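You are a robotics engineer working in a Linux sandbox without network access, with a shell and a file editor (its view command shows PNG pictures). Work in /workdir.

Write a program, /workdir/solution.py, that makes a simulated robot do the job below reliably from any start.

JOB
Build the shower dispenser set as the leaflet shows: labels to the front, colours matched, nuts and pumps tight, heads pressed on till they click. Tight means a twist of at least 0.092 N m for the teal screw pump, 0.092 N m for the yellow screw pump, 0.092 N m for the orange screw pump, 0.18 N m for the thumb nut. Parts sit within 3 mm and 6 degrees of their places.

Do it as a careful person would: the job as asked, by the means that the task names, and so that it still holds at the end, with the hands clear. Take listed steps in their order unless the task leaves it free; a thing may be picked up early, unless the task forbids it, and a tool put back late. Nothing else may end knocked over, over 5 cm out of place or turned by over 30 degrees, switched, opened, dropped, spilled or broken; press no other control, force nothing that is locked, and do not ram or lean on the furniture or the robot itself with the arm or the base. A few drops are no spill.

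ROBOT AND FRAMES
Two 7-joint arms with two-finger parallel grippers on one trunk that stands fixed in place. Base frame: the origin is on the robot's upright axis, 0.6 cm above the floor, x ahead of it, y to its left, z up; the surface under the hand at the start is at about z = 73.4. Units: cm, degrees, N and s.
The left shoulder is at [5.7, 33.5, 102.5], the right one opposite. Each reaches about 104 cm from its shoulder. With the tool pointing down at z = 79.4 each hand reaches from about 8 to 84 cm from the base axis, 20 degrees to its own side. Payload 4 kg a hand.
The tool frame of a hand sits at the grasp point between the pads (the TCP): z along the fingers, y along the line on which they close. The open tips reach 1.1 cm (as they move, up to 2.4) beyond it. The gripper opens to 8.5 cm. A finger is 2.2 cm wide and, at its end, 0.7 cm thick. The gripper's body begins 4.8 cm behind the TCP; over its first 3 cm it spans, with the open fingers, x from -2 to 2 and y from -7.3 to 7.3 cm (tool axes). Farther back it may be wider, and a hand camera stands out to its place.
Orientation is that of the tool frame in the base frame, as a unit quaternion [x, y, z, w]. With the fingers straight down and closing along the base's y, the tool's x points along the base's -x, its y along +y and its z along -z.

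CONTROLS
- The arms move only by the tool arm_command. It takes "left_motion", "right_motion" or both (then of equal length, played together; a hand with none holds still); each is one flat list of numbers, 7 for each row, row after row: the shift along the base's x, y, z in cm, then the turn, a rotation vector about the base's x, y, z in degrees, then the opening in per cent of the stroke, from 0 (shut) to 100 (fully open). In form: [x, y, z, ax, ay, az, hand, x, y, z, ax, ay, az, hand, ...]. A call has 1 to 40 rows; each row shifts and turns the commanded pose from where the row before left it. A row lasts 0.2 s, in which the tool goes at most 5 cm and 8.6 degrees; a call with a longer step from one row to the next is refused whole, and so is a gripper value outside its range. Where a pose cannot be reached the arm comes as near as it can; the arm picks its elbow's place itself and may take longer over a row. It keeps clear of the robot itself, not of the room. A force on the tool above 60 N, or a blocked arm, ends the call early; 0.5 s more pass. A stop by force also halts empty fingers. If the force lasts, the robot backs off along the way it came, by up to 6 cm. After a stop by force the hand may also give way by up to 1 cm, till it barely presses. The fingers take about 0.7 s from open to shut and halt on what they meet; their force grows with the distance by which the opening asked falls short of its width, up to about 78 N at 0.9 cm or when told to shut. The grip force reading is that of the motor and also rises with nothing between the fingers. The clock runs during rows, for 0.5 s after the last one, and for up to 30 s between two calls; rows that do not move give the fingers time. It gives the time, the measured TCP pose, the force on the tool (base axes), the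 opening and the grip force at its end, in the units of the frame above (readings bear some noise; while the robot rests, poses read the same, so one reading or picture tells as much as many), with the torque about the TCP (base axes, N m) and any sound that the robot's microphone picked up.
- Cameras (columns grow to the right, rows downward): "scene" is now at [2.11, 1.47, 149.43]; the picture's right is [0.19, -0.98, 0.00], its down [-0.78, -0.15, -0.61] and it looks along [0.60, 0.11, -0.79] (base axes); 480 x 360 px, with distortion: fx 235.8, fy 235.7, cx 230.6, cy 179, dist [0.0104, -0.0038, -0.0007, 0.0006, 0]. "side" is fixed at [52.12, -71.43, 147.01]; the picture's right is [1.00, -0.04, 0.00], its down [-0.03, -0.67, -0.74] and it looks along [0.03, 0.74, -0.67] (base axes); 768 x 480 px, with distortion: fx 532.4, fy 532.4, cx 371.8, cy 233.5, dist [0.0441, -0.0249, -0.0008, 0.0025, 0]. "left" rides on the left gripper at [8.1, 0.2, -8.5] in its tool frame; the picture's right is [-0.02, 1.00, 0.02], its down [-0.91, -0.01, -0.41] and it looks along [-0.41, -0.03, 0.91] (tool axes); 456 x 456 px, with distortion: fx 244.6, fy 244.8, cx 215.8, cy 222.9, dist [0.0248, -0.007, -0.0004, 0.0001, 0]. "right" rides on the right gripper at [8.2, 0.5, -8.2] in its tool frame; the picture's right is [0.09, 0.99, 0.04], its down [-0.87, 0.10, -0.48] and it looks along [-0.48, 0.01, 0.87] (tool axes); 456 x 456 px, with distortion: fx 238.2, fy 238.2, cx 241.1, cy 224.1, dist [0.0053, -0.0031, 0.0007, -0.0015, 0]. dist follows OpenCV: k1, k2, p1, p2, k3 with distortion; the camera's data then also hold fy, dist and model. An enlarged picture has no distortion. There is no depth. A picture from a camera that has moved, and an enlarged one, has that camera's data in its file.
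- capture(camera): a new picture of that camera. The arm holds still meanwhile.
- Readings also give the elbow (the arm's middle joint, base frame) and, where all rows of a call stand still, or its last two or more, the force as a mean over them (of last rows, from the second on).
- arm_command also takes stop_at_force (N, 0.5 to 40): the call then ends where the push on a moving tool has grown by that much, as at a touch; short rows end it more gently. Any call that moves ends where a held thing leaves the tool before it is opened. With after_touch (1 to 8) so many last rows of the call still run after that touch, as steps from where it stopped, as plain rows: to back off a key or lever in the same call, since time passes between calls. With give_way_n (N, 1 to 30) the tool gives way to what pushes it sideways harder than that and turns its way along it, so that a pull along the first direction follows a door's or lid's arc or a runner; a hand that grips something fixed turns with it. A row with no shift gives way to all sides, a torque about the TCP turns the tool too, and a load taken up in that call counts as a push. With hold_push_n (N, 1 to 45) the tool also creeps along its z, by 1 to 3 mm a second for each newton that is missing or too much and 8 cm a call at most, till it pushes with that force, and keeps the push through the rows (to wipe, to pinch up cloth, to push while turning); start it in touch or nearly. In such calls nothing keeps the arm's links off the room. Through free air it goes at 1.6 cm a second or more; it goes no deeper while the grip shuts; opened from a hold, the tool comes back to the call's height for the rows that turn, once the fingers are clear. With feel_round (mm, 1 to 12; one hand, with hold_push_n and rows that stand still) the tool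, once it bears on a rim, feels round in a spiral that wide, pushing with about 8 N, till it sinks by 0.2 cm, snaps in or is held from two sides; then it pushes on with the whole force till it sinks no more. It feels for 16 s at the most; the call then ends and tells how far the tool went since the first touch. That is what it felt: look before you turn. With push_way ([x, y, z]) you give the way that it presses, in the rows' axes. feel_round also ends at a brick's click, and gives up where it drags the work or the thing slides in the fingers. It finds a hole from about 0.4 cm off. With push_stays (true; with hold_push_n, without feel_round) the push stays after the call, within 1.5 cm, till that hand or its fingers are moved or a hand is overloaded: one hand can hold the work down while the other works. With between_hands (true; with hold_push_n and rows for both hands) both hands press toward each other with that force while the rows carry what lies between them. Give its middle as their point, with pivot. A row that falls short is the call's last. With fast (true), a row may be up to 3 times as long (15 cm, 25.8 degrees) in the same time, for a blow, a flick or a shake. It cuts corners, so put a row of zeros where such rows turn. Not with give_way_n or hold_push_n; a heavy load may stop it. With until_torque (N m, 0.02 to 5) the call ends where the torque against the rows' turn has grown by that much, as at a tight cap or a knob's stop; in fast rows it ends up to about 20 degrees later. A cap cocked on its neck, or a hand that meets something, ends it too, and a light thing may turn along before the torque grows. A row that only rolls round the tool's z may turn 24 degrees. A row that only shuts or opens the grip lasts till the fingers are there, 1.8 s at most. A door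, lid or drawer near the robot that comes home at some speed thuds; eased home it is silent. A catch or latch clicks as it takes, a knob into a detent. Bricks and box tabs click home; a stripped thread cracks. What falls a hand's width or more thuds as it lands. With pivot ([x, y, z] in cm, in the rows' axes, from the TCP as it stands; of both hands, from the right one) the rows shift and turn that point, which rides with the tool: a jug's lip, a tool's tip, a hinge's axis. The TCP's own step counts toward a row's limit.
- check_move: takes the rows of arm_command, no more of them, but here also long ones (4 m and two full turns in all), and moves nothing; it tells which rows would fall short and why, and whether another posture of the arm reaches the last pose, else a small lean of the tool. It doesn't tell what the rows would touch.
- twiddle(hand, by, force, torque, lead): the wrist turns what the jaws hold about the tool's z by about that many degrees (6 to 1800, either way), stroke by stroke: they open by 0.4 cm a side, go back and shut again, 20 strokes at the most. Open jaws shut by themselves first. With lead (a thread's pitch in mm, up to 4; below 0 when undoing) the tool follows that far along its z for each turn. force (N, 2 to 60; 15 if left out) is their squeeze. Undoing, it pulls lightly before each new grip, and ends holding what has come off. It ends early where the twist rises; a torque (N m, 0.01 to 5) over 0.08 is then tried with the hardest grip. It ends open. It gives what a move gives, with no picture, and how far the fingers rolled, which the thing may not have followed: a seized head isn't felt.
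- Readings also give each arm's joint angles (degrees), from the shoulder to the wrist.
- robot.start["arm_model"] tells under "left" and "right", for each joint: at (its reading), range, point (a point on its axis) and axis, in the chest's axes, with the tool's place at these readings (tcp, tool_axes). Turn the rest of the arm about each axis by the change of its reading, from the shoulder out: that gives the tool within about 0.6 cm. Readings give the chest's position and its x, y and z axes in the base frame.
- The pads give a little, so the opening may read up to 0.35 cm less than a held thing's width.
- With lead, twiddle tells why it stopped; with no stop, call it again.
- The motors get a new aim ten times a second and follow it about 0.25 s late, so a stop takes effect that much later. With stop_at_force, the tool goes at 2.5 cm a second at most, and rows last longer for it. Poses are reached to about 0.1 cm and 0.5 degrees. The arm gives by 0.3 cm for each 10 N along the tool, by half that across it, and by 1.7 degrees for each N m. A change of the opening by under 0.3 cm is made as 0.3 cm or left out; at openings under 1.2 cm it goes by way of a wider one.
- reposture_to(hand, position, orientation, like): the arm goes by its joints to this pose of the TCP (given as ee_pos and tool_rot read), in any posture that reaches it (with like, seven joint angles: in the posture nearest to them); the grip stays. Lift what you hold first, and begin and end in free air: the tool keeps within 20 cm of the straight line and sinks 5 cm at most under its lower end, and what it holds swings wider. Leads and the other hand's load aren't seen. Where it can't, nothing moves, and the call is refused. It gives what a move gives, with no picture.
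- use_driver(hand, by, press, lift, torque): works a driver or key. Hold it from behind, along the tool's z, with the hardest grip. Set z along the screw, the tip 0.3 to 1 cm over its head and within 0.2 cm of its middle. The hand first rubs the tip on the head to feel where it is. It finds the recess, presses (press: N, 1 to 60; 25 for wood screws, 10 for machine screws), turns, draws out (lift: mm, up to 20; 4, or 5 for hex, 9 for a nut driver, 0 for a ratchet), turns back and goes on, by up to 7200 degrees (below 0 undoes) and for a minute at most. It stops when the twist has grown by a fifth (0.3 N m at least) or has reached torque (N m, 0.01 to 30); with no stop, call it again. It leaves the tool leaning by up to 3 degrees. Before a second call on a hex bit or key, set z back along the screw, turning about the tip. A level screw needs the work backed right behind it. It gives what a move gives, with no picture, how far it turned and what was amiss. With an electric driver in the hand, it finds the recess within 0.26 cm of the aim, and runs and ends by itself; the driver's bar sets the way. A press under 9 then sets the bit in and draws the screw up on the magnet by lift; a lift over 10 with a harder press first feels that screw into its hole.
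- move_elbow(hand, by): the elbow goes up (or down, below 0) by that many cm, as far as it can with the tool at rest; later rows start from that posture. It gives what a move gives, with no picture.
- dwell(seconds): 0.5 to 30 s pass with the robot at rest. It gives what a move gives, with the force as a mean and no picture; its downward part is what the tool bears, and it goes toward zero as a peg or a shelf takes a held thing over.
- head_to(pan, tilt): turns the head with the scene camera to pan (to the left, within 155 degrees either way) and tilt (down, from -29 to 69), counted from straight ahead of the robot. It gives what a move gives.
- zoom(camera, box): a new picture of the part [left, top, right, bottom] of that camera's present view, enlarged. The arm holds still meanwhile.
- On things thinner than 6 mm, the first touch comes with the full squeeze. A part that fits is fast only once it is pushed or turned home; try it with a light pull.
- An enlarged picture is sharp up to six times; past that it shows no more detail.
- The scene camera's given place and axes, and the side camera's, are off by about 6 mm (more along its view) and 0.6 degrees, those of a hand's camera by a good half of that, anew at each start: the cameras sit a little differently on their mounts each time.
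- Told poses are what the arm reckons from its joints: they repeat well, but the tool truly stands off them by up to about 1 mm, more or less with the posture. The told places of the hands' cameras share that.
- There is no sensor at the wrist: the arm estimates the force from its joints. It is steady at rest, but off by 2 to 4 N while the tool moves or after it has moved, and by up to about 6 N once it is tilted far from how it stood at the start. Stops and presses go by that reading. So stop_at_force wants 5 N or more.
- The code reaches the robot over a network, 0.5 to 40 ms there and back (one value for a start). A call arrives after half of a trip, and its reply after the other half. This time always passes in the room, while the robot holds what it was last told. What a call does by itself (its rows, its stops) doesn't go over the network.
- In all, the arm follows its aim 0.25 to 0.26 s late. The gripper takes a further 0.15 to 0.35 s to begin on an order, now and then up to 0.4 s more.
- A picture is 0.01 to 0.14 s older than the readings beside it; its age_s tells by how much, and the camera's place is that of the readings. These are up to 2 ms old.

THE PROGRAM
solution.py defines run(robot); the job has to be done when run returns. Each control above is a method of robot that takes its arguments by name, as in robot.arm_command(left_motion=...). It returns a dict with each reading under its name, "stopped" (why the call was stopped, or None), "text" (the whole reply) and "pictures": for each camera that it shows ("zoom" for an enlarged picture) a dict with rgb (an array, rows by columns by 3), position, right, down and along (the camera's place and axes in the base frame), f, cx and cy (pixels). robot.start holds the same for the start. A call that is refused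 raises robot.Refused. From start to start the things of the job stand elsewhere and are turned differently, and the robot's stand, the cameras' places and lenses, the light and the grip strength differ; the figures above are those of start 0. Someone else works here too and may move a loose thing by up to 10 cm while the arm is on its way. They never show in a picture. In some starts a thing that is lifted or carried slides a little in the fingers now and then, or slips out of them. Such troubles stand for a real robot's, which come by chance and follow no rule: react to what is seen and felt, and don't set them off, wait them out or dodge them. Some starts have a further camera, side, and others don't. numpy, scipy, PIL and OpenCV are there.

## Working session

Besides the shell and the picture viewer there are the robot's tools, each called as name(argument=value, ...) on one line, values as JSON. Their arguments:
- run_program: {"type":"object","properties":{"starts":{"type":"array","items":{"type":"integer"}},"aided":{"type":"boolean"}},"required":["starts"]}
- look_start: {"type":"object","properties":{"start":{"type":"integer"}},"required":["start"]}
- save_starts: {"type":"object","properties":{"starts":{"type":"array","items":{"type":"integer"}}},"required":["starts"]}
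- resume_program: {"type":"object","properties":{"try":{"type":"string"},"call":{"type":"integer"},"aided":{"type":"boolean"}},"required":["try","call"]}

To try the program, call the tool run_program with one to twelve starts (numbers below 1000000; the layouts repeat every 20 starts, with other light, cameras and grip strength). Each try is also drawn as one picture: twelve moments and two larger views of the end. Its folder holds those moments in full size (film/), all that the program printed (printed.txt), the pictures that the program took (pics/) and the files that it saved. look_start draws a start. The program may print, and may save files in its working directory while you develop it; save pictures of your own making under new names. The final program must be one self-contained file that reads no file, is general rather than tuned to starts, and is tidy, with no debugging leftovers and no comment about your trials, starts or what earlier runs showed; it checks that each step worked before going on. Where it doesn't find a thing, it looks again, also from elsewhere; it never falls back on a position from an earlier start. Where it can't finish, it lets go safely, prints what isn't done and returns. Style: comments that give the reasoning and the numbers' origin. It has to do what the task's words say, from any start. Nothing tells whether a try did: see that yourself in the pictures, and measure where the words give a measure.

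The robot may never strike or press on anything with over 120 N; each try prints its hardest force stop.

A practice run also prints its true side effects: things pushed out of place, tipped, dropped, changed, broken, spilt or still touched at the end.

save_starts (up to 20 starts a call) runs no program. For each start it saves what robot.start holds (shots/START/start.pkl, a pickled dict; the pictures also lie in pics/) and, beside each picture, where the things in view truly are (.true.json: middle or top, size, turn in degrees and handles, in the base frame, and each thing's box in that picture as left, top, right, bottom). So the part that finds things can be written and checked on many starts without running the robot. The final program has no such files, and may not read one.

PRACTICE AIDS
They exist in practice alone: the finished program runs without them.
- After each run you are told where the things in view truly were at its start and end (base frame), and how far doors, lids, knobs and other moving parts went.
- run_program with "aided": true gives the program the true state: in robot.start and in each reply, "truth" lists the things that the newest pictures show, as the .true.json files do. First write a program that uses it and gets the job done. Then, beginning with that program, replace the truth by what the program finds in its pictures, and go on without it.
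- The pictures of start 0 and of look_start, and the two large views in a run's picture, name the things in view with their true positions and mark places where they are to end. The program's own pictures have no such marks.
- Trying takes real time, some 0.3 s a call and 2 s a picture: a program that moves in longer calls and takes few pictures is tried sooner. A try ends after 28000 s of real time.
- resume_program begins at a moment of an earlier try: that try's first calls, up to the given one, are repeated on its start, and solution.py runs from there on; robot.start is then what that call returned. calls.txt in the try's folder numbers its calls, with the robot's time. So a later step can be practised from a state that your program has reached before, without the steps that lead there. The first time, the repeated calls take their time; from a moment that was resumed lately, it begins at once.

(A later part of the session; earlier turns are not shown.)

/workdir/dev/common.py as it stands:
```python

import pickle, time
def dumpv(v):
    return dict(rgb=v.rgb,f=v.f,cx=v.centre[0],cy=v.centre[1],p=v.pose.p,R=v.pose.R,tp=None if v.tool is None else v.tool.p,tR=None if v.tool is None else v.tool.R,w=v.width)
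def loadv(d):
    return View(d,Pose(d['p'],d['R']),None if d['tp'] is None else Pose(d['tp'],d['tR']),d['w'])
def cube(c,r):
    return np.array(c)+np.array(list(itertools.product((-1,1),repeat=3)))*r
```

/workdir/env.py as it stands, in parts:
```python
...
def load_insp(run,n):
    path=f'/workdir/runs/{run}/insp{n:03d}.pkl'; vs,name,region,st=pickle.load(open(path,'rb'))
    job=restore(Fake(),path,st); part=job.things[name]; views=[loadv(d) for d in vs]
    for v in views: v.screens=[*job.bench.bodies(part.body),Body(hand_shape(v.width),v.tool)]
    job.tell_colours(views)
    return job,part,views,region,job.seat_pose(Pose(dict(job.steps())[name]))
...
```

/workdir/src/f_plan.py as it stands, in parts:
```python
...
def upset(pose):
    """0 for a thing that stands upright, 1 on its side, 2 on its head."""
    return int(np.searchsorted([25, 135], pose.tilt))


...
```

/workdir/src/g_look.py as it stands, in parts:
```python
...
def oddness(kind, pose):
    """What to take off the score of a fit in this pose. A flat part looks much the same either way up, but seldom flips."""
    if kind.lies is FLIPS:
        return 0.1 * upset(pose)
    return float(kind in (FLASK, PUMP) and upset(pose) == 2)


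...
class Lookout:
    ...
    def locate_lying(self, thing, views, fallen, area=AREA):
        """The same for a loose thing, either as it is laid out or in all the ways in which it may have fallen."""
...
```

View /workdir/pics/m.png

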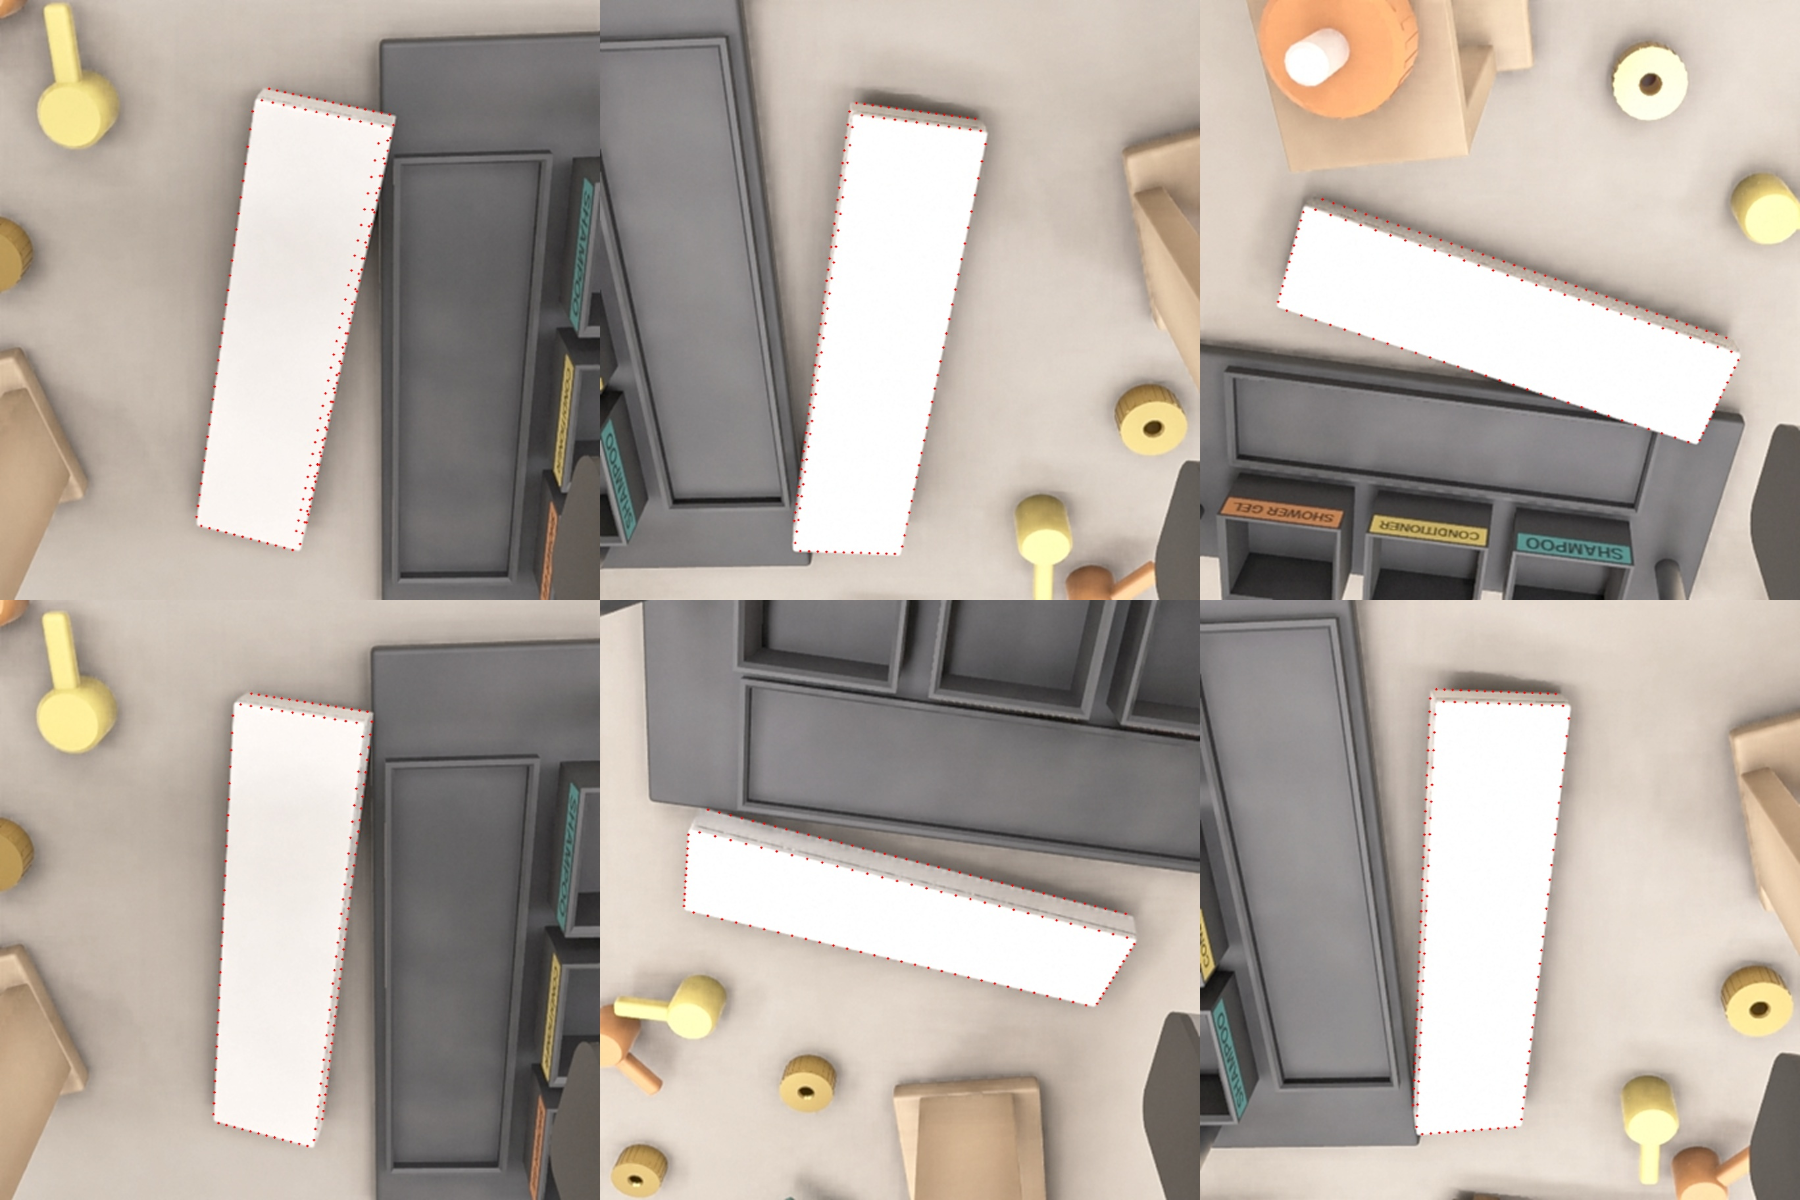

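```bash
cd /workdir && ./lg2 033_start161 "saved teal_flask" "yellow flask: it is nowhere" 220 | head -24; echo ------; ./lg2 033_start172 "DROP yellow flask" "yellow flask: it is nowhere" 220 | head -40; grep -h "over 60\|60 N" runs/033_start161/log.txt | cut -c1-300
```

```text
== saved teal_flask call 360 t 906.8
 fit060 look q=0.71 d [-0.22 -0.02 0. 0. 0. -0.97] at [28.1 5.93 73.23] yaw 52.3 0.2s
 votes [ 0.56 -0.4 -0. -0. ] [0.56, 0.4, -0.0, -0.0]
plan yellow flask left cost 0.0 w 4.6 lean 0 to [48.56 8.3 74.26] yaw 8 tilt 0
 fit061 look q=0.73 d [ 0.09 -0.05 0. 0. 0. 0.32] at [28.19 5.88 73.23] yaw 52.6 0.2s
 fit062 look q=0.70 d [ 0.01 -0. 0. 0. 0. 0.13] at [28.2 5.88 73.23] yaw 52.7 0.1s
 route [(28, 5, 11), (28, 5, 26), (48, 8, 26), (48, 8, 13)]
 #373 t=927 {} l [28.2, 5.92, 97.53] F [2.0, -0.8, -1.9] M [0.16, 0.1, -0.11] w 6.16 0.2 heard: thud
DROP yellow flask [28.2 5.92 24.3 ] from end 20.515351725243846
== saved sb10 call 373 t 927.1
yellow flask: dropped
 #374 t=928 {} l [28.19, 5.92, 97.41] F [2.2, -0.9, -2.3] M [0.15, 0.11, 0.07] w 6.97 0.1 heard: thud, thud
yellow flask(0) 0.12; yellow flask(1) 0.22; survey fit064 ('teal', 'yellow', 'orange') missing [] doubtful ['yellow head', 'carton', 'orange flask', 'drip dish', 'yellow flask']
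UNWIND left [ 104.1 8.8 53. 123.7 -9.2 51.1 -125.7] [-33.5 22.8 6.3 67.4 -2.3 89.9 39.1]
yellow flask(1) 0.00; best 0.00; inspect fit065 yellow flask None
UNWIND left [ 24.4 34.3 -79.3 114.1 37.4 64.4 60.3] [-35.1 22.9 3.8 67.2 -1.4 89.9 38.5]
yellow flask(1) 0.00; best 0.00; inspect fit066 yellow flask None
yellow flask(1) 0.00; best 0.00; inspect fit067 yellow flask None
yellow flask(1) 0.06; best 0.05; inspect fit068 yellow flask None
yellow flask(1) 0.00; best 0.00; inspect fit069 yellow flask None
yellow flask(1) 0.00; best 0.00; inspect fit070 yellow flask None
UNWIND right [ -4.4 42.8 -64.9 92. 40.6 71.5 91.9] [-34.6 22.9 4.9 67.3 -1.8 90. 39. ]
yellow flask(1) 0.08; best 0.08; inspect fit071 yellow flask None
yellow flask(1) 0.00; best 0.00; inspect fit072 yellow flask None
------
DROP yellow flask [64.28 7.27 22.31] from end 0.0728709252173171
== saved sb4 call 255 t 522.0
yellow flask: dropped
yellow flask(0) 0.27; yellow flask(1) 0.65; survey fit055 ('teal', 'yellow', 'orange') missing [] doubtful ['carton', 'yellow flask']
yellow flask(1) 0.49; best 0.49; inspect fit056 yellow flask [64.4 -0.49 80.13] yaw 173 tilt 90
plan yellow flask left cost 6.3 w 4.2 lean 30 to [ 53. -11. 74.64] yaw 0 tilt 0
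 fit057 look q=0.66 d [ 0.01 -0.12 0. -0. -0. 0.08] at [64.41 -0.6 80.13] yaw 172.9 0.1s
 fit058 look q=0.67 d [-0. -0.01 0. -0. -0. 0.05] at [64.4 -0.61 80.13] yaw 173.0 0.1s
 route [(65, 6, 8), (54, 6, 8), (52, -10, 12), (52, -10, 11)]
 fit059 see_load q=0.49 d [ 0.21 0.02 -0.01 0.05 -1.47 2.48] at [-0.43 0.09 -6.88] yaw 92.7 0.1s
 fit060 <genexpr> q=0.51 d [ 0.03 0.02 0. -0.09 -0.51 1.35] at [-0.4 0.12 -6.88] yaw 94.0 0.1s
 fit061 <genexpr> q=0.51 d [ 0.03 0.02 0. -0.08 -0.52 1.35] at [-0.4 0.12 -6.88] yaw 94.0 0.1s
 #291 t=593 {'stop_at_force': 8} l [53.04, -10.4, 84.25] F [-0.2, -2.0, -0.2] M [0.27, -0.15, 0.08] w 4.28 45.0 stopped in row 9 (left hand): force
 fit062 look q=0.21 d [1.1 1.31 0. 0. 0. 0.57] at [54.1 -9.69 74.64] yaw 0.6 0.1s
== saved sb5 call 296 t 607.1
yellow flask: it is no longer where it was
yellow flask(0) 0.40; yellow flask(1) 0.42; survey fit064 ('teal', 'yellow', 'orange') missing [] doubtful ['carton', 'yellow flask']
yellow flask(1) 0.19; best 0.19; inspect fit065 yellow flask None
yellow flask(1) 0.12; best 0.12; inspect fit066 yellow flask None
yellow flask(1) 0.19; best 0.19; inspect fit067 yellow flask None
yellow flask(1) 0.00; best 0.03; inspect fit068 yellow flask None
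yellow flask(1) 0.27; best 0.27; inspect fit069 yellow flask [ 52.92 -10.84 74.86] yaw 87 tilt 0
yellow flask(1) 0.23; best 0.23; inspect fit070 yellow flask None
yellow flask(1) 0.00; best 0.00; inspect fit071 yellow flask None
yellow flask(1) 0.06; best 0.06; inspect fit072 yellow flask None
yellow flask(1) 0.00; best 0.00; inspect fit073 yellow flask None
yellow flask(1) 0.06; best 0.06; inspect fit074 yellow flask None
yellow flask(1) 0.00; best 0.00; inspect fit075 yellow flask None
yellow flask(1) 0.00; best 0.00; inspect fit076 yellow flask None
yellow flask(1) 0.00; best 0.00; inspect fit077 yellow flask None
== saved sb6 call 396 t 883.3
yellow flask: it is nowhere to be seen
   #2332 t=5177 arm_command {} l [51.84, 3.4, 78.44] F [0.9, -0.3, 3.9] M [0.42, 0.13, 0.08] w 1.57 20.9 stops so far: 1, the hardest at 60 N | stopped in row 1 (left hand): the force on the tool passed its limit at 60 N (the readings are from after the stop); the commanded pose is now the measured 
   #2333 t=5179 arm_command {} l [51.83, 3.43, 78.44] F [2.1, -0.9, -1.4] M [0.29, 0.06, 0.08] w 2.41 0.1 stops so far: 1, the hardest at 60 N
   #2334 t=5180 arm_command {'stop_at_force': 25} l [51.74, 3.45, 81.29] F [2.2, -1.3, -1.4] M [0.44, 0.03, -0.05] w 2.41 0.0 stops so far: 1, the hardest at 60 N
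   #2335 t=5182 arm_command {} r [43.9, -62.02, 103.98] F [1.1, 1.1, -0.1] M [-0.35, 0.22, 0.08] w 6.16 0.1 stops so far: 1, the hardest at 60 N
   #2336 t=5186 arm_command {} l [44.04, 61.96, 103.94] F [2.3, -1.7, -1.0] M [0.38, 0.14, 0.13] w 2.41 0.1 stops so far: 1, the hardest at 60 N
   #2337 t=5187 head_to {'pan': 10, 'tilt': 52} r [43.91, -62.01, 103.98] F [1.3, 0.9, 0.0] M [-0.24, 0.29, -0.1] w 6.16 0.1 stops so far: 1, the hardest at 60 N
   #2344 t=5193 arm_command {} l [40.09, 6.06, 93.46] F [1.7, -0.9, -0.7] M [0.44, -0.03, 0.31] w 2.41 0.1 stops so far: 1, the hardest at 60 N
   #2345 t=5194 arm_command {} l [40.09, 6.07, 93.47] F [1.7, -0.9, -0.9] M [0.44, 0.01, 0.29] w 8.48 0.1 stops so far: 1, the hardest at 60 N
   #2347 t=5200 arm_command {} l [57.9, 6.03, 93.16] F [1.5, -1.2, -1.0] M [0.28, -0.02, 0.27] w 8.48 0.2 stops so far: 1, the hardest at 60 N
   #2349 t=5203 arm_command {} l [47.51, 14.85, 93.36] F [0.9, -1.6, -1.0] M [0.46, -0.12, 0.07] w 8.48 0.1 stops so far: 1, the hardest at 60 N
   #2351 t=5211 arm_command {} l [60.88, 3.74, 93.36] F [3.0, -1.4, -0.3] M [0.39, 0.38, 0.12] w 8.48 0.0 stops so far: 1, the hardest at 60 N
   #2353 t=5215 arm_command {} l [51.66, -4.11, 93.37] F [2.9, 0.1, -0.5] M [0.19, 0.17, 0.0] w 8.48 0.0 stops so far: 1, the hardest at 60 N
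   #2355 t=5218 arm_command {} l [45.29, 3.72, 93.32] F [1.5, -2.1, -1.7] M [0.49, -0.06, 0.22] w 8.48 0.1 stops so far: 1, the hardest at 60 N
   #2357 t=5252 arm_command {} l [52.94, 4.11, 93.35] F [1.8, -0.2, -1.7] M [0.2, 0.24, 0.39] w 8.48 0.0 stops so far: 1, the hardest at 60 N
   #2359 t=5254 arm_command {} l [53.01, 4.01, 79.83] F [1.7, -0.8, 0.0] M [0.32, -0.23, 0.06] w 8.48 0.1 stops so far: 1, the hardest at 60 N
   #2361 t=5255 arm_command {} l [53.01, 4.02, 79.85] F [1.7, -1.0, -0.1] M [0.33, -0.24, 0.08] w 6.61 0.0 stops so far: 1, the hardest at 60 N
   #2362 t=5255 arm_command {} l [53.0, 4.03, 79.42] F [2.1, -1.4, -0.4] M [0.42, 0.01, 0.13] w 6.61 0.1 stops so far: 1, the hardest at 60 N
   #2363 t=5257 arm_command {'stop_at_force': 7.0} l [53.04, 4.02, 76.69] F [1.5, -1.0, -1.5] M [0.27, 0.04, 0.27] w 6.61 0.1 stops so far: 1, the hardest at 60 N
   #2364 t=5259 arm_command {} l [53.14, 4.04, 76.93] F [2.5, 0.6, 1.2] M [0.2, -0.09, 0.19] w 4.59 49.0 stops so far: 1, the hardest at 60 N
   #2365 t=5260 arm_command {'stop_at_force': 15} l [53.05, 4.06, 78.7] F [0.1, 0.2, -2.3] M [0.19, -0.21, -0.13] w 4.59 49.5 stops so far: 1, the hardest at 60 N
   #2366 t=5267 arm_command {} l [48.69, 19.23, 78.83] F [2.1, -1.4, 0.1] M [0.36, 0.1, 0.03] w 4.59 49.8 stops so far: 1, the hardest at 60 N
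   #2368 t=5269 arm_command {} l [48.68, 19.21, 77.42] F [1.0, -0.8, -1.1] M [0.19, -0.12, 0.12] w 4.59 49.1 stops so far: 1, the hardest at 60 N
   #2369 t=5270 arm_command {} l [48.65, 19.35, 77.32] F [1.1, -1.1, -1.2] M [0.24, -0.18, 0.19] w 4.59 49.4 stops so far: 1, the hardest at 60 N
   #2370 t=5270 arm_command {} l [48.67, 19.21, 77.33] F [1.2, -1.0, -0.9] M [0.3, -0.14, 0.2] w 4.59 48.9 stops so far: 1, the hardest at 60 N
   #2371 t=5271 arm_command {} l [48.65, 19.34, 77.41] F [1.1, -1.3, -0.7] M [0.3, -0.19, 0.18] w 4.59 49.3 stops so far: 1, the hardest at 60 N
   #2372 t=5272 arm_command {} l [48.62, 19.22, 77.27] F [0.6, -1.4, -0.5] M [0.33, -0.09, 0.14] w 4.59 49.2 stops so far: 1, the hardest at 60 N
   #2373 t=5274 arm_command {'stop_at_force': 8} l [48.66, 19.29, 75.9] F [1.5, -1.2, 0.0] M [0.43, 0.03, 0.29] w 4.59 49.5 stops so far: 1, the hardest at 60 N
   #2374 t=5275 arm_command {} l [48.65, 19.3, 75.9] F [1.7, -1.2, 0.2] M [0.41, 0.03, 0.32] w 6.16 0.1 stops so far: 1, the hardest at 60 N
   #2375 t=5277 arm_command {'stop_at_force': 15} l [48.67, 19.3, 78.87] F [1.7, -1.1, -1.0] M [0.26, 0.15, -0.05] w 6.16 0.0 stops so far: 1, the hardest at 60 N
   #2376 t=5281 arm_command {} l [43.92, 62.07, 104.06] F [2.3, -1.1, -2.1] M [0.35, 0.22, 0.08] w 6.16 0.1 stops so far: 1, the hardest at 60 N
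   #2377 t=5286 arm_command {} r [47.72, 19.67, 93.34] F [0.7, 1.6, 2.0] M [-0.18, 0.54, 0.15] w 6.16 0.1 stops so far: 1, the hardest at 60 N
   #2378 t=5287 arm_command {} r [47.72, 19.67, 93.34] F [1.0, 1.8, 1.5] M [-0.21, 0.43, 0.02] w 8.51 0.0 stops so far: 1, the hardest at 60 N
   #2380 t=5289 arm_command {} r [47.75, 19.95, 79.09] F [0.5, 1.5, 2.5] M [-0.2, 0.28, 0.13] w 8.51 0.0 stops so far: 1, the hardest at 60 N
   #2382 t=5290 arm_command {} r [47.75, 19.95, 79.09] F [0.5, 1.7, 2.4] M [-0.23, 0.26, 0.11] w 6.52 0.1 stops so far: 1, the hardest at 60 N
   #2383 t=5291 arm_command {} r [47.73, 19.98, 78.74] F [1.0, 1.8, 2.1] M [-0.33, 0.23, 0.1] w 6.52 0.0 stops so far: 1, the hardest at 60 N
   #2384 t=5293 arm_command {'stop_at_force': 7.0} r [47.73, 19.85, 75.79] F [1.5, 2.5, 3.8] M [0.06, 0.71, 0.13] w 6.52 0.1 stops so far: 1, the hardest at 60 N
   #2385 t=5294 arm_command {} r [47.78, 19.94, 75.87] F [0.7, 1.0, 1.8] M [-0.06, 0.39, 0.2] w 6.52 0.0 stops so far: 1, the hardest at 60 N
   #2386 t=5295 arm_command {} r [47.75, 19.99, 75.94] F [0.8, 0.7, 1.6] M [-0.07, 0.5, 0.27] w 4.59 49.8 stops so far: 1, the hardest at 60 N
   #2387 t=5297 arm_command {'stop_at_force': 15} r [47.76, 20.01, 77.88] F [-0.4, 1.4, -1.9] M [-0.46, 0.19, 0.29] w 4.59 49.8 stops so far: 1, the hardest at 60 N
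   #2388 t=5303 arm_command {} r [47.54, 20.21, 78.65] F [1.2, 2.2, 0.8] M [-0.34, 0.4, 0.05] w 4.59 49.6 stops so far: 1, the hardest at 60 N
   #2390 t=5305 arm_command {} r [47.48, 19.95, 77.27] F [0.9, 0.5, 2.4] M [-0.01, 0.6, 0.22] w 4.59 49.8 stops so far: 1, the hardest at 60 N
   #2391 t=5305 arm_command {} r [47.59, 19.96, 77.2] F [1.1, 0.9, 2.7] M [-0.14, 0.58, 0.06] w 4.59 49.6 stops so far: 1, the hardest at 60 N
   #2392 t=5306 arm_command {} r [47.47, 19.96, 77.28] F [1.2, 0.5, 2.0] M [-0.11, 0.5, 0.28] w 4.59 49.3 stops so far: 1, the hardest at 60 N
   #2393 t=5307 arm_command {} r [47.56, 19.98, 77.21] F [0.4, 0.6, 2.3] M [-0.14, 0.61, 0.18] w 4.59 49.1 stops so far: 1, the hardest at 60 N
   #2394 t=5308 arm_command {} r [47.58, 19.87, 77.24] F [1.3, 1.6, 1.9] M [-0.32, 0.65, 0.05] w 4.59 49.5 stops so far: 1, the hardest at 60 N
   #2395 t=5310 arm_command {'stop_at_force': 8} r [47.4, 19.99, 75.77] F [0.7, 1.6, 5.6] M [-0.09, 0.56, -0.05] w 4.59 49.3 stops so far: 1, the hardest at 60 N
   #2396 t=5311 arm_command {} r [47.43, 20.01, 75.65] F [1.2, 2.0, 3.2] M [-0.01, 0.63, 0.07] w 6.16 0.0 stops so far: 1, the hardest at 60 N
   #2397 t=5313 arm_command {'stop_at_force': 15} r [47.41, 19.99, 78.44] F [0.6, 1.7, -0.4] M [-0.35, 0.27, 0.09] w 6.16 0.0 stops so far: 1, the hardest at 60 N
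   #2398 t=5318 arm_command {} r [49.65, 20.01, 93.28] F [0.7, -0.2, 0.8] M [-0.14, 0.27, 0.02] w 6.16 0.0 stops so far: 1, the hardest at 60 N
   #2399 t=5319 arm_command {} r [49.65, 20.01, 93.28] F [0.7, -0.2, 0.8] M [-0.15, 0.27, 0.02] w 8.51 0.0 stops so far: 1, the hardest at 60 N
   #2401 t=5321 arm_command {} r [49.49, 19.92, 78.42] F [2.0, 0.4, -1.6] M [-0.34, 0.46, 0.1] w 8.51 0.1 stops so far: 1, the hardest at 60 N
   #2403 t=5323 arm_command {} r [49.48, 19.94, 78.47] F [1.9, 0.3, -2.0] M [-0.3, 0.5, 0.09] w 4.23 0.0 stops so far: 1, the hardest at 60 N
   #2404 t=5324 arm_command {} r [49.59, 19.93, 78.13] F [1.0, -0.4, 0.7] M [-0.17, 0.2, 0.21] w 4.23 0.1 stops so far: 1, the hardest at 60 N
   #2405 t=5326 arm_command {'stop_at_force': 7.0} r [49.54, 20.05, 75.85] F [1.8, 1.7, 1.3] M [-0.4, 0.27, -0.08] w 4.23 0.2 stops so far: 1, the hardest at 60 N
   #2406 t=5327 arm_command {} r [49.54, 20.06, 75.87] F [1.6, 1.8, 1.4] M [-0.41, 0.24, -0.06] w 2.24 50.3 stops so far: 1, the hardest at 60 N
   #2407 t=5329 arm_command {'stop_at_force': 15} r [49.53, 20.04, 77.91] F [1.5, 0.4, -1.5] M [-0.12, 0.31, -0.02] w 2.24 50.2 stops so far: 1, the hardest at 60 N
   #2408 t=5333 arm_command {} r [55.0, 9.19, 91.97] F [1.3, 0.4, 1.0] M [-0.18, 0.28, -0.07] w 2.24 49.8 stops so far: 1, the hardest at 60 N
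   #2412 t=5336 arm_command {} r [55.09, 9.21, 90.78] F [0.9, 0.1, 0.6] M [-0.1, 0.07, 0.07] w 2.24 49.8 stops so far: 1, the hardest at 60 N
   #2413 t=5337 arm_command {} r [54.98, 9.19, 90.76] F [0.8, 0.7, 0.7] M [-0.18, 0.18, 0.1] w 2.24 49.8 stops so far: 1, the hardest at 60 N
   #2414 t=5337 arm_command {} r [55.07, 9.19, 90.81] F [0.8, -0.3, -0.8] M [-0.05, 0.01, 0.2] w 2.24 49.7 stops so far: 1, the hardest at 60 N
   #2415 t=5338 arm_command {} r [55.05, 9.2, 90.82] F [1.6, 0.5, -1.2] M [-0.2, 0.36, 0.06] w 2.24 50.4 stops so far: 1, the hardest at 60 N
   #2416 t=5339 arm_command {} r [55.09, 9.19, 90.84] F [1.4, 0.8, -0.8] M [-0.17, 0.36, -0.1] w 2.24 49.9 stops so far: 1, the hardest at 60 N
   #2417 t=5342 arm_command {'stop_at_force': 5} r [55.07, 9.28, 90.19] F [0.7, 1.7, 0.5] M [-0.41, 0.35, -0.13] w 2.24 49.6 stops so far: 1, the hardest at 60 N | stopped in row 12 (right hand): force
   #2419 t=5343 arm_command {} r [55.02, 9.24, 90.16] F [1.2, 2.8, 4.3] M [-0.46, 0.4, -0.2] w 2.24 50.0 stops so far: 1, the hardest at 60 N
   #2420 t=5344 arm_command {} r [55.09, 9.25, 90.11] F [-0.2, 1.5, 8.9] M [-0.45, 0.38, -0.1] w 2.24 49.6 stops so far: 1, the hardest at 60 N
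   #2421 t=5345 arm_command {} r [55.1, 9.24, 90.07] F [-0.5, 1.5, 13.6] M [-0.48, 0.32, -0.09] w 2.24 49.7 stops so far: 1, the hardest at 60 N
   #2422 t=5346 arm_command {} r [55.12, 9.21, 89.98] F [-0.9, 0.8, 17.4] M [-0.47, 0.23, -0.11] w 2.24 50.2 stops so far: 1, the hardest at 60 N
   #2423 t=5346 arm_command {} r [55.1, 9.21, 89.97] F [-0.6, 0.4, 21.5] M [-0.41, 0.26, -0.07] w 2.24 50.7 stops so far: 1, the hardest at 60 N
   #2424 t=5347 arm_command {} r [55.08, 9.24, 89.78] F [-1.0, -0.1, 24.4] M [-0.37, 0.27, -0.09] w 2.24 50.0 stops so far: 1, the hardest at 60 N
   #2425 t=5348 arm_command {} r [55.07, 9.24, 89.49] F [0.0, -0.2, 24.9] M [-0.35, 0.36, -0.1] w 2.24 49.9 heard: snap | stops so far: 1, the hardest at 60 N
   #2426 t=5350 arm_command {} r [55.0, 9.2, 89.49] F [1.4, 1.5, 0.9] M [-0.31, 0.29, -0.03] w 2.24 50.0 stops so far: 1, the hardest at 60 N
   #2427 t=5351 arm_command {} r [55.0, 9.19, 89.49] F [0.9, 1.2, 0.8] M [-0.37, 0.34, -0.04] w 3.11 0.1 stops so far: 1, the hardest at 60 N
   #2428 t=5353 arm_command {'stop_at_force': 15} r [54.99, 9.18, 92.41] F [-0.3, 1.2, -0.8] M [-0.2, 0.15, -0.18] w 3.11 0.1 stops so far: 1, the hardest at 60 N
   #2429 t=5354 arm_command {} r [54.99, 9.17, 93.3] F [0.0, 0.2, -0.6] M [-0.14, 0.24, -0.11] w 3.11 0.1 stops so far: 1, the hardest at 60 N
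   #2430 t=5355 arm_command {} r [54.99, 9.17, 93.29] F [-0.1, 0.1, -0.6] M [-0.13, 0.23, -0.11] w 8.51 0.1 stops so far: 1, the hardest at 60 N
   #2433 t=5358 arm_command {} r [50.39, 9.21, 93.36] F [1.9, 0.2, 0.8] M [-0.26, 0.19, -0.02] w 8.51 0.0 stops so far: 1, the hardest at 60 N
   #2436 t=5365 arm_command {} r [44.0, -62.07, 103.86] F [1.6, 1.6, 0.6] M [-0.54, 0.32, 0.0] w 8.51 0.1 stops so far: 1, the hardest at 60 N
```

```bash
cd /workdir && cat > t37.py <<'E'
from env import *
from multiprocessing import Pool
def one(f):
    run=f.split('/')[1]; n=int(f[-7:-4])
    try:
        name=pickle.load(open(f,'rb'))[1]
        if name not in('drip dish','bamboo grid'): return
        job,part,views,region,seat=load_insp(run,n)
    except Exception as e: return
    if part.body is None: return
    area=list(zip(region.min(0)[:2], region.max(0)[:2]))
    fits=job.locate_lying(part,views,True,area)
    s=[max([q+oddness(part.kind,b.pose) for b,q in fits if upset(b.pose)==u],default=0) for u in (0,1,2)]
    return '%s %d %s %.2f %.2f %.2f'%(run,n,name,*s)
with Pool(8) as p:
    for r in p.imap(one,sorted(glob.glob('runs/*/insp*.pkl'))):
        if r: print(r,flush=True)
E
nproc; OMP_NUM_THREADS=1 timeout 550 python t37.py
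```

```text
2
017_start1 24 drip dish 0.64 0.08 0.61
017_start1 43 drip dish 0.64 0.08 0.65
017_start1 62 drip dish 0.63 0.08 0.63
017_start1 81 drip dish 0.65 0.11 0.67
017_start1 100 drip dish 0.73 0.19 0.71
017_start1 119 drip dish 0.65 0.20 0.66
021_start2 9 drip dish 0.59 0.07 0.55
021_start2 14 drip dish 0.61 0.05 0.54
023_start43 9 drip dish 0.69 0.06 0.55
023_start43 14 drip dish 0.76 0.06 0.56
023_start43 31 bamboo grid 0.69 0.21 0.22
023_start48 9 drip dish 0.73 0.08 0.63
023_start48 14 drip dish 0.64 0.11 0.60
023_start48 28 bamboo grid 0.65 0.12 0.00
024_start100 5 drip dish 0.62 0.08 0.43
024_start104 9 drip dish 0.75 0.08 0.61
024_start107 27 bamboo grid 0.43 0.14 0.00
024_start107 32 bamboo grid 0.54 0.14 0.00
033_start161 9 drip dish 0.25 0.16 0.32
033_start161 14 drip dish 0.23 0.08 0.28
033_start161 19 drip dish 0.48 0.10 0.62
033_start161 24 drip dish 0.41 0.09 0.61
033_start161 29 drip dish 0.47 0.07 0.61
033_start161 34 drip dish 0.49 0.10 0.62
033_start161 39 drip dish 0.46 0.11 0.61
033_start165 9 drip dish 0.45 0.07 0.41
033_start165 14 drip dish 0.35 0.10 0.40
033_start165 28 bamboo grid 0.77 0.23 0.00
033_start172 9 drip dish 0.29 0.07 0.35
033_start172 23 bamboo grid 0.77 0.14 0.29
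033_start178 9 drip dish 0.66 0.15 0.47
033_start178 16 bamboo grid 0.74 0.26 0.46
```

```bash
cd /workdir && python -c "
import cv2
import numpy as np
ims=[cv2.imread('runs/033_start172/fit%03d.jpg'%n) for n in (56,65,70)]
im=np.vstack([cv2.resize(i,(1350,450)) for i in ims])
b=np.vstack([cv2.resize(cv2.imread('runs/033_start172/fit%03d.jpg'%n),(450,450)) for n in (58,60,62)])
cv2.imwrite('pics/m.png',np.hstack([im,b]))"; grep -B14 "passed its limit" runs/033_start161/log.txt | cut -c1-220
```

```text
plan orange head left cost 0.2 w 2.2 lean 0  to [55.04  9.14 86.85] yaw 8 tilt 0
   fit336 look q=0.71 d [-0.02  0.06  0.    0.    0.   -0.23] at [ 38.41 -18.95  73.23] yaw 29.8 size 1.054 0.2s
   fit337 look q=0.68 d [0.01 0.01 0.   0.   0.   0.01] at [ 38.42 -18.95  73.23] yaw 29.8 size 1.054 0.1s
   route [(38, -18, 4), (38, -18, 7), (55, 9, 18)]
DROP orange head [48.53 -1.75 14.4 ] from end 12.688175119809507
SETBACK   File "solution.py", line 2459, in _install     try: _inst(self,part,place)          ~~~~~^^^^^^^^^^^^^^^^^   File "solution.py", line 2242, in install     self.insert(arm, part, seat)     ~~~~~~~~~~~^^^^^^^^^^^
== saved sb25 call 2300 t 5072.2
orange head: dropped
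   fit338 refit_stand q=0.65 d [-0.02 -0.79  0.    0.    0.   -0.29] at [49.    5.34 73.23] yaw 7.8 size 1.054 0.7s
yellow flask(0) 0.12; yellow flask(1) 0.22; bamboo grid(0) 0.80; bamboo grid(1) 0.80; orange head(0) 0.33; orange head(1) 0.64; survey fit339 ('teal', 'yellow', 'orange') missing [] doubtful ['orange head', 'yellow head'
orange head(1) 0.46; best 0.46; inspect fit340 orange head [50.97  2.2  75.43] yaw -168 tilt 90
plan orange head left cost 16.8 w 4.5 lean 0 RELAY to [49.28 17.55 74.34] yaw -120 tilt 90
   fit341 look q=0.62 d [ 0.    0.02  0.    0.    0.   -0.31] at [50.97  2.22 75.43] yaw -168.4 size 1.054 0.2s
   fit342 look q=0.64 d [ 0.01 -0.06  0.   -0.   -0.    0.15] at [50.98  2.16 75.43] yaw -168.3 size 1.054 0.1s
   #2332 t=5177 arm_command {} l [51.84, 3.4, 78.44] F [0.9, -0.3, 3.9] M [0.42, 0.13, 0.08] w 1.57 20.9 stops so far: 1, the hardest at 60 N | stopped in row 1 (left hand): the force on the tool passed its limit at 60 N
```

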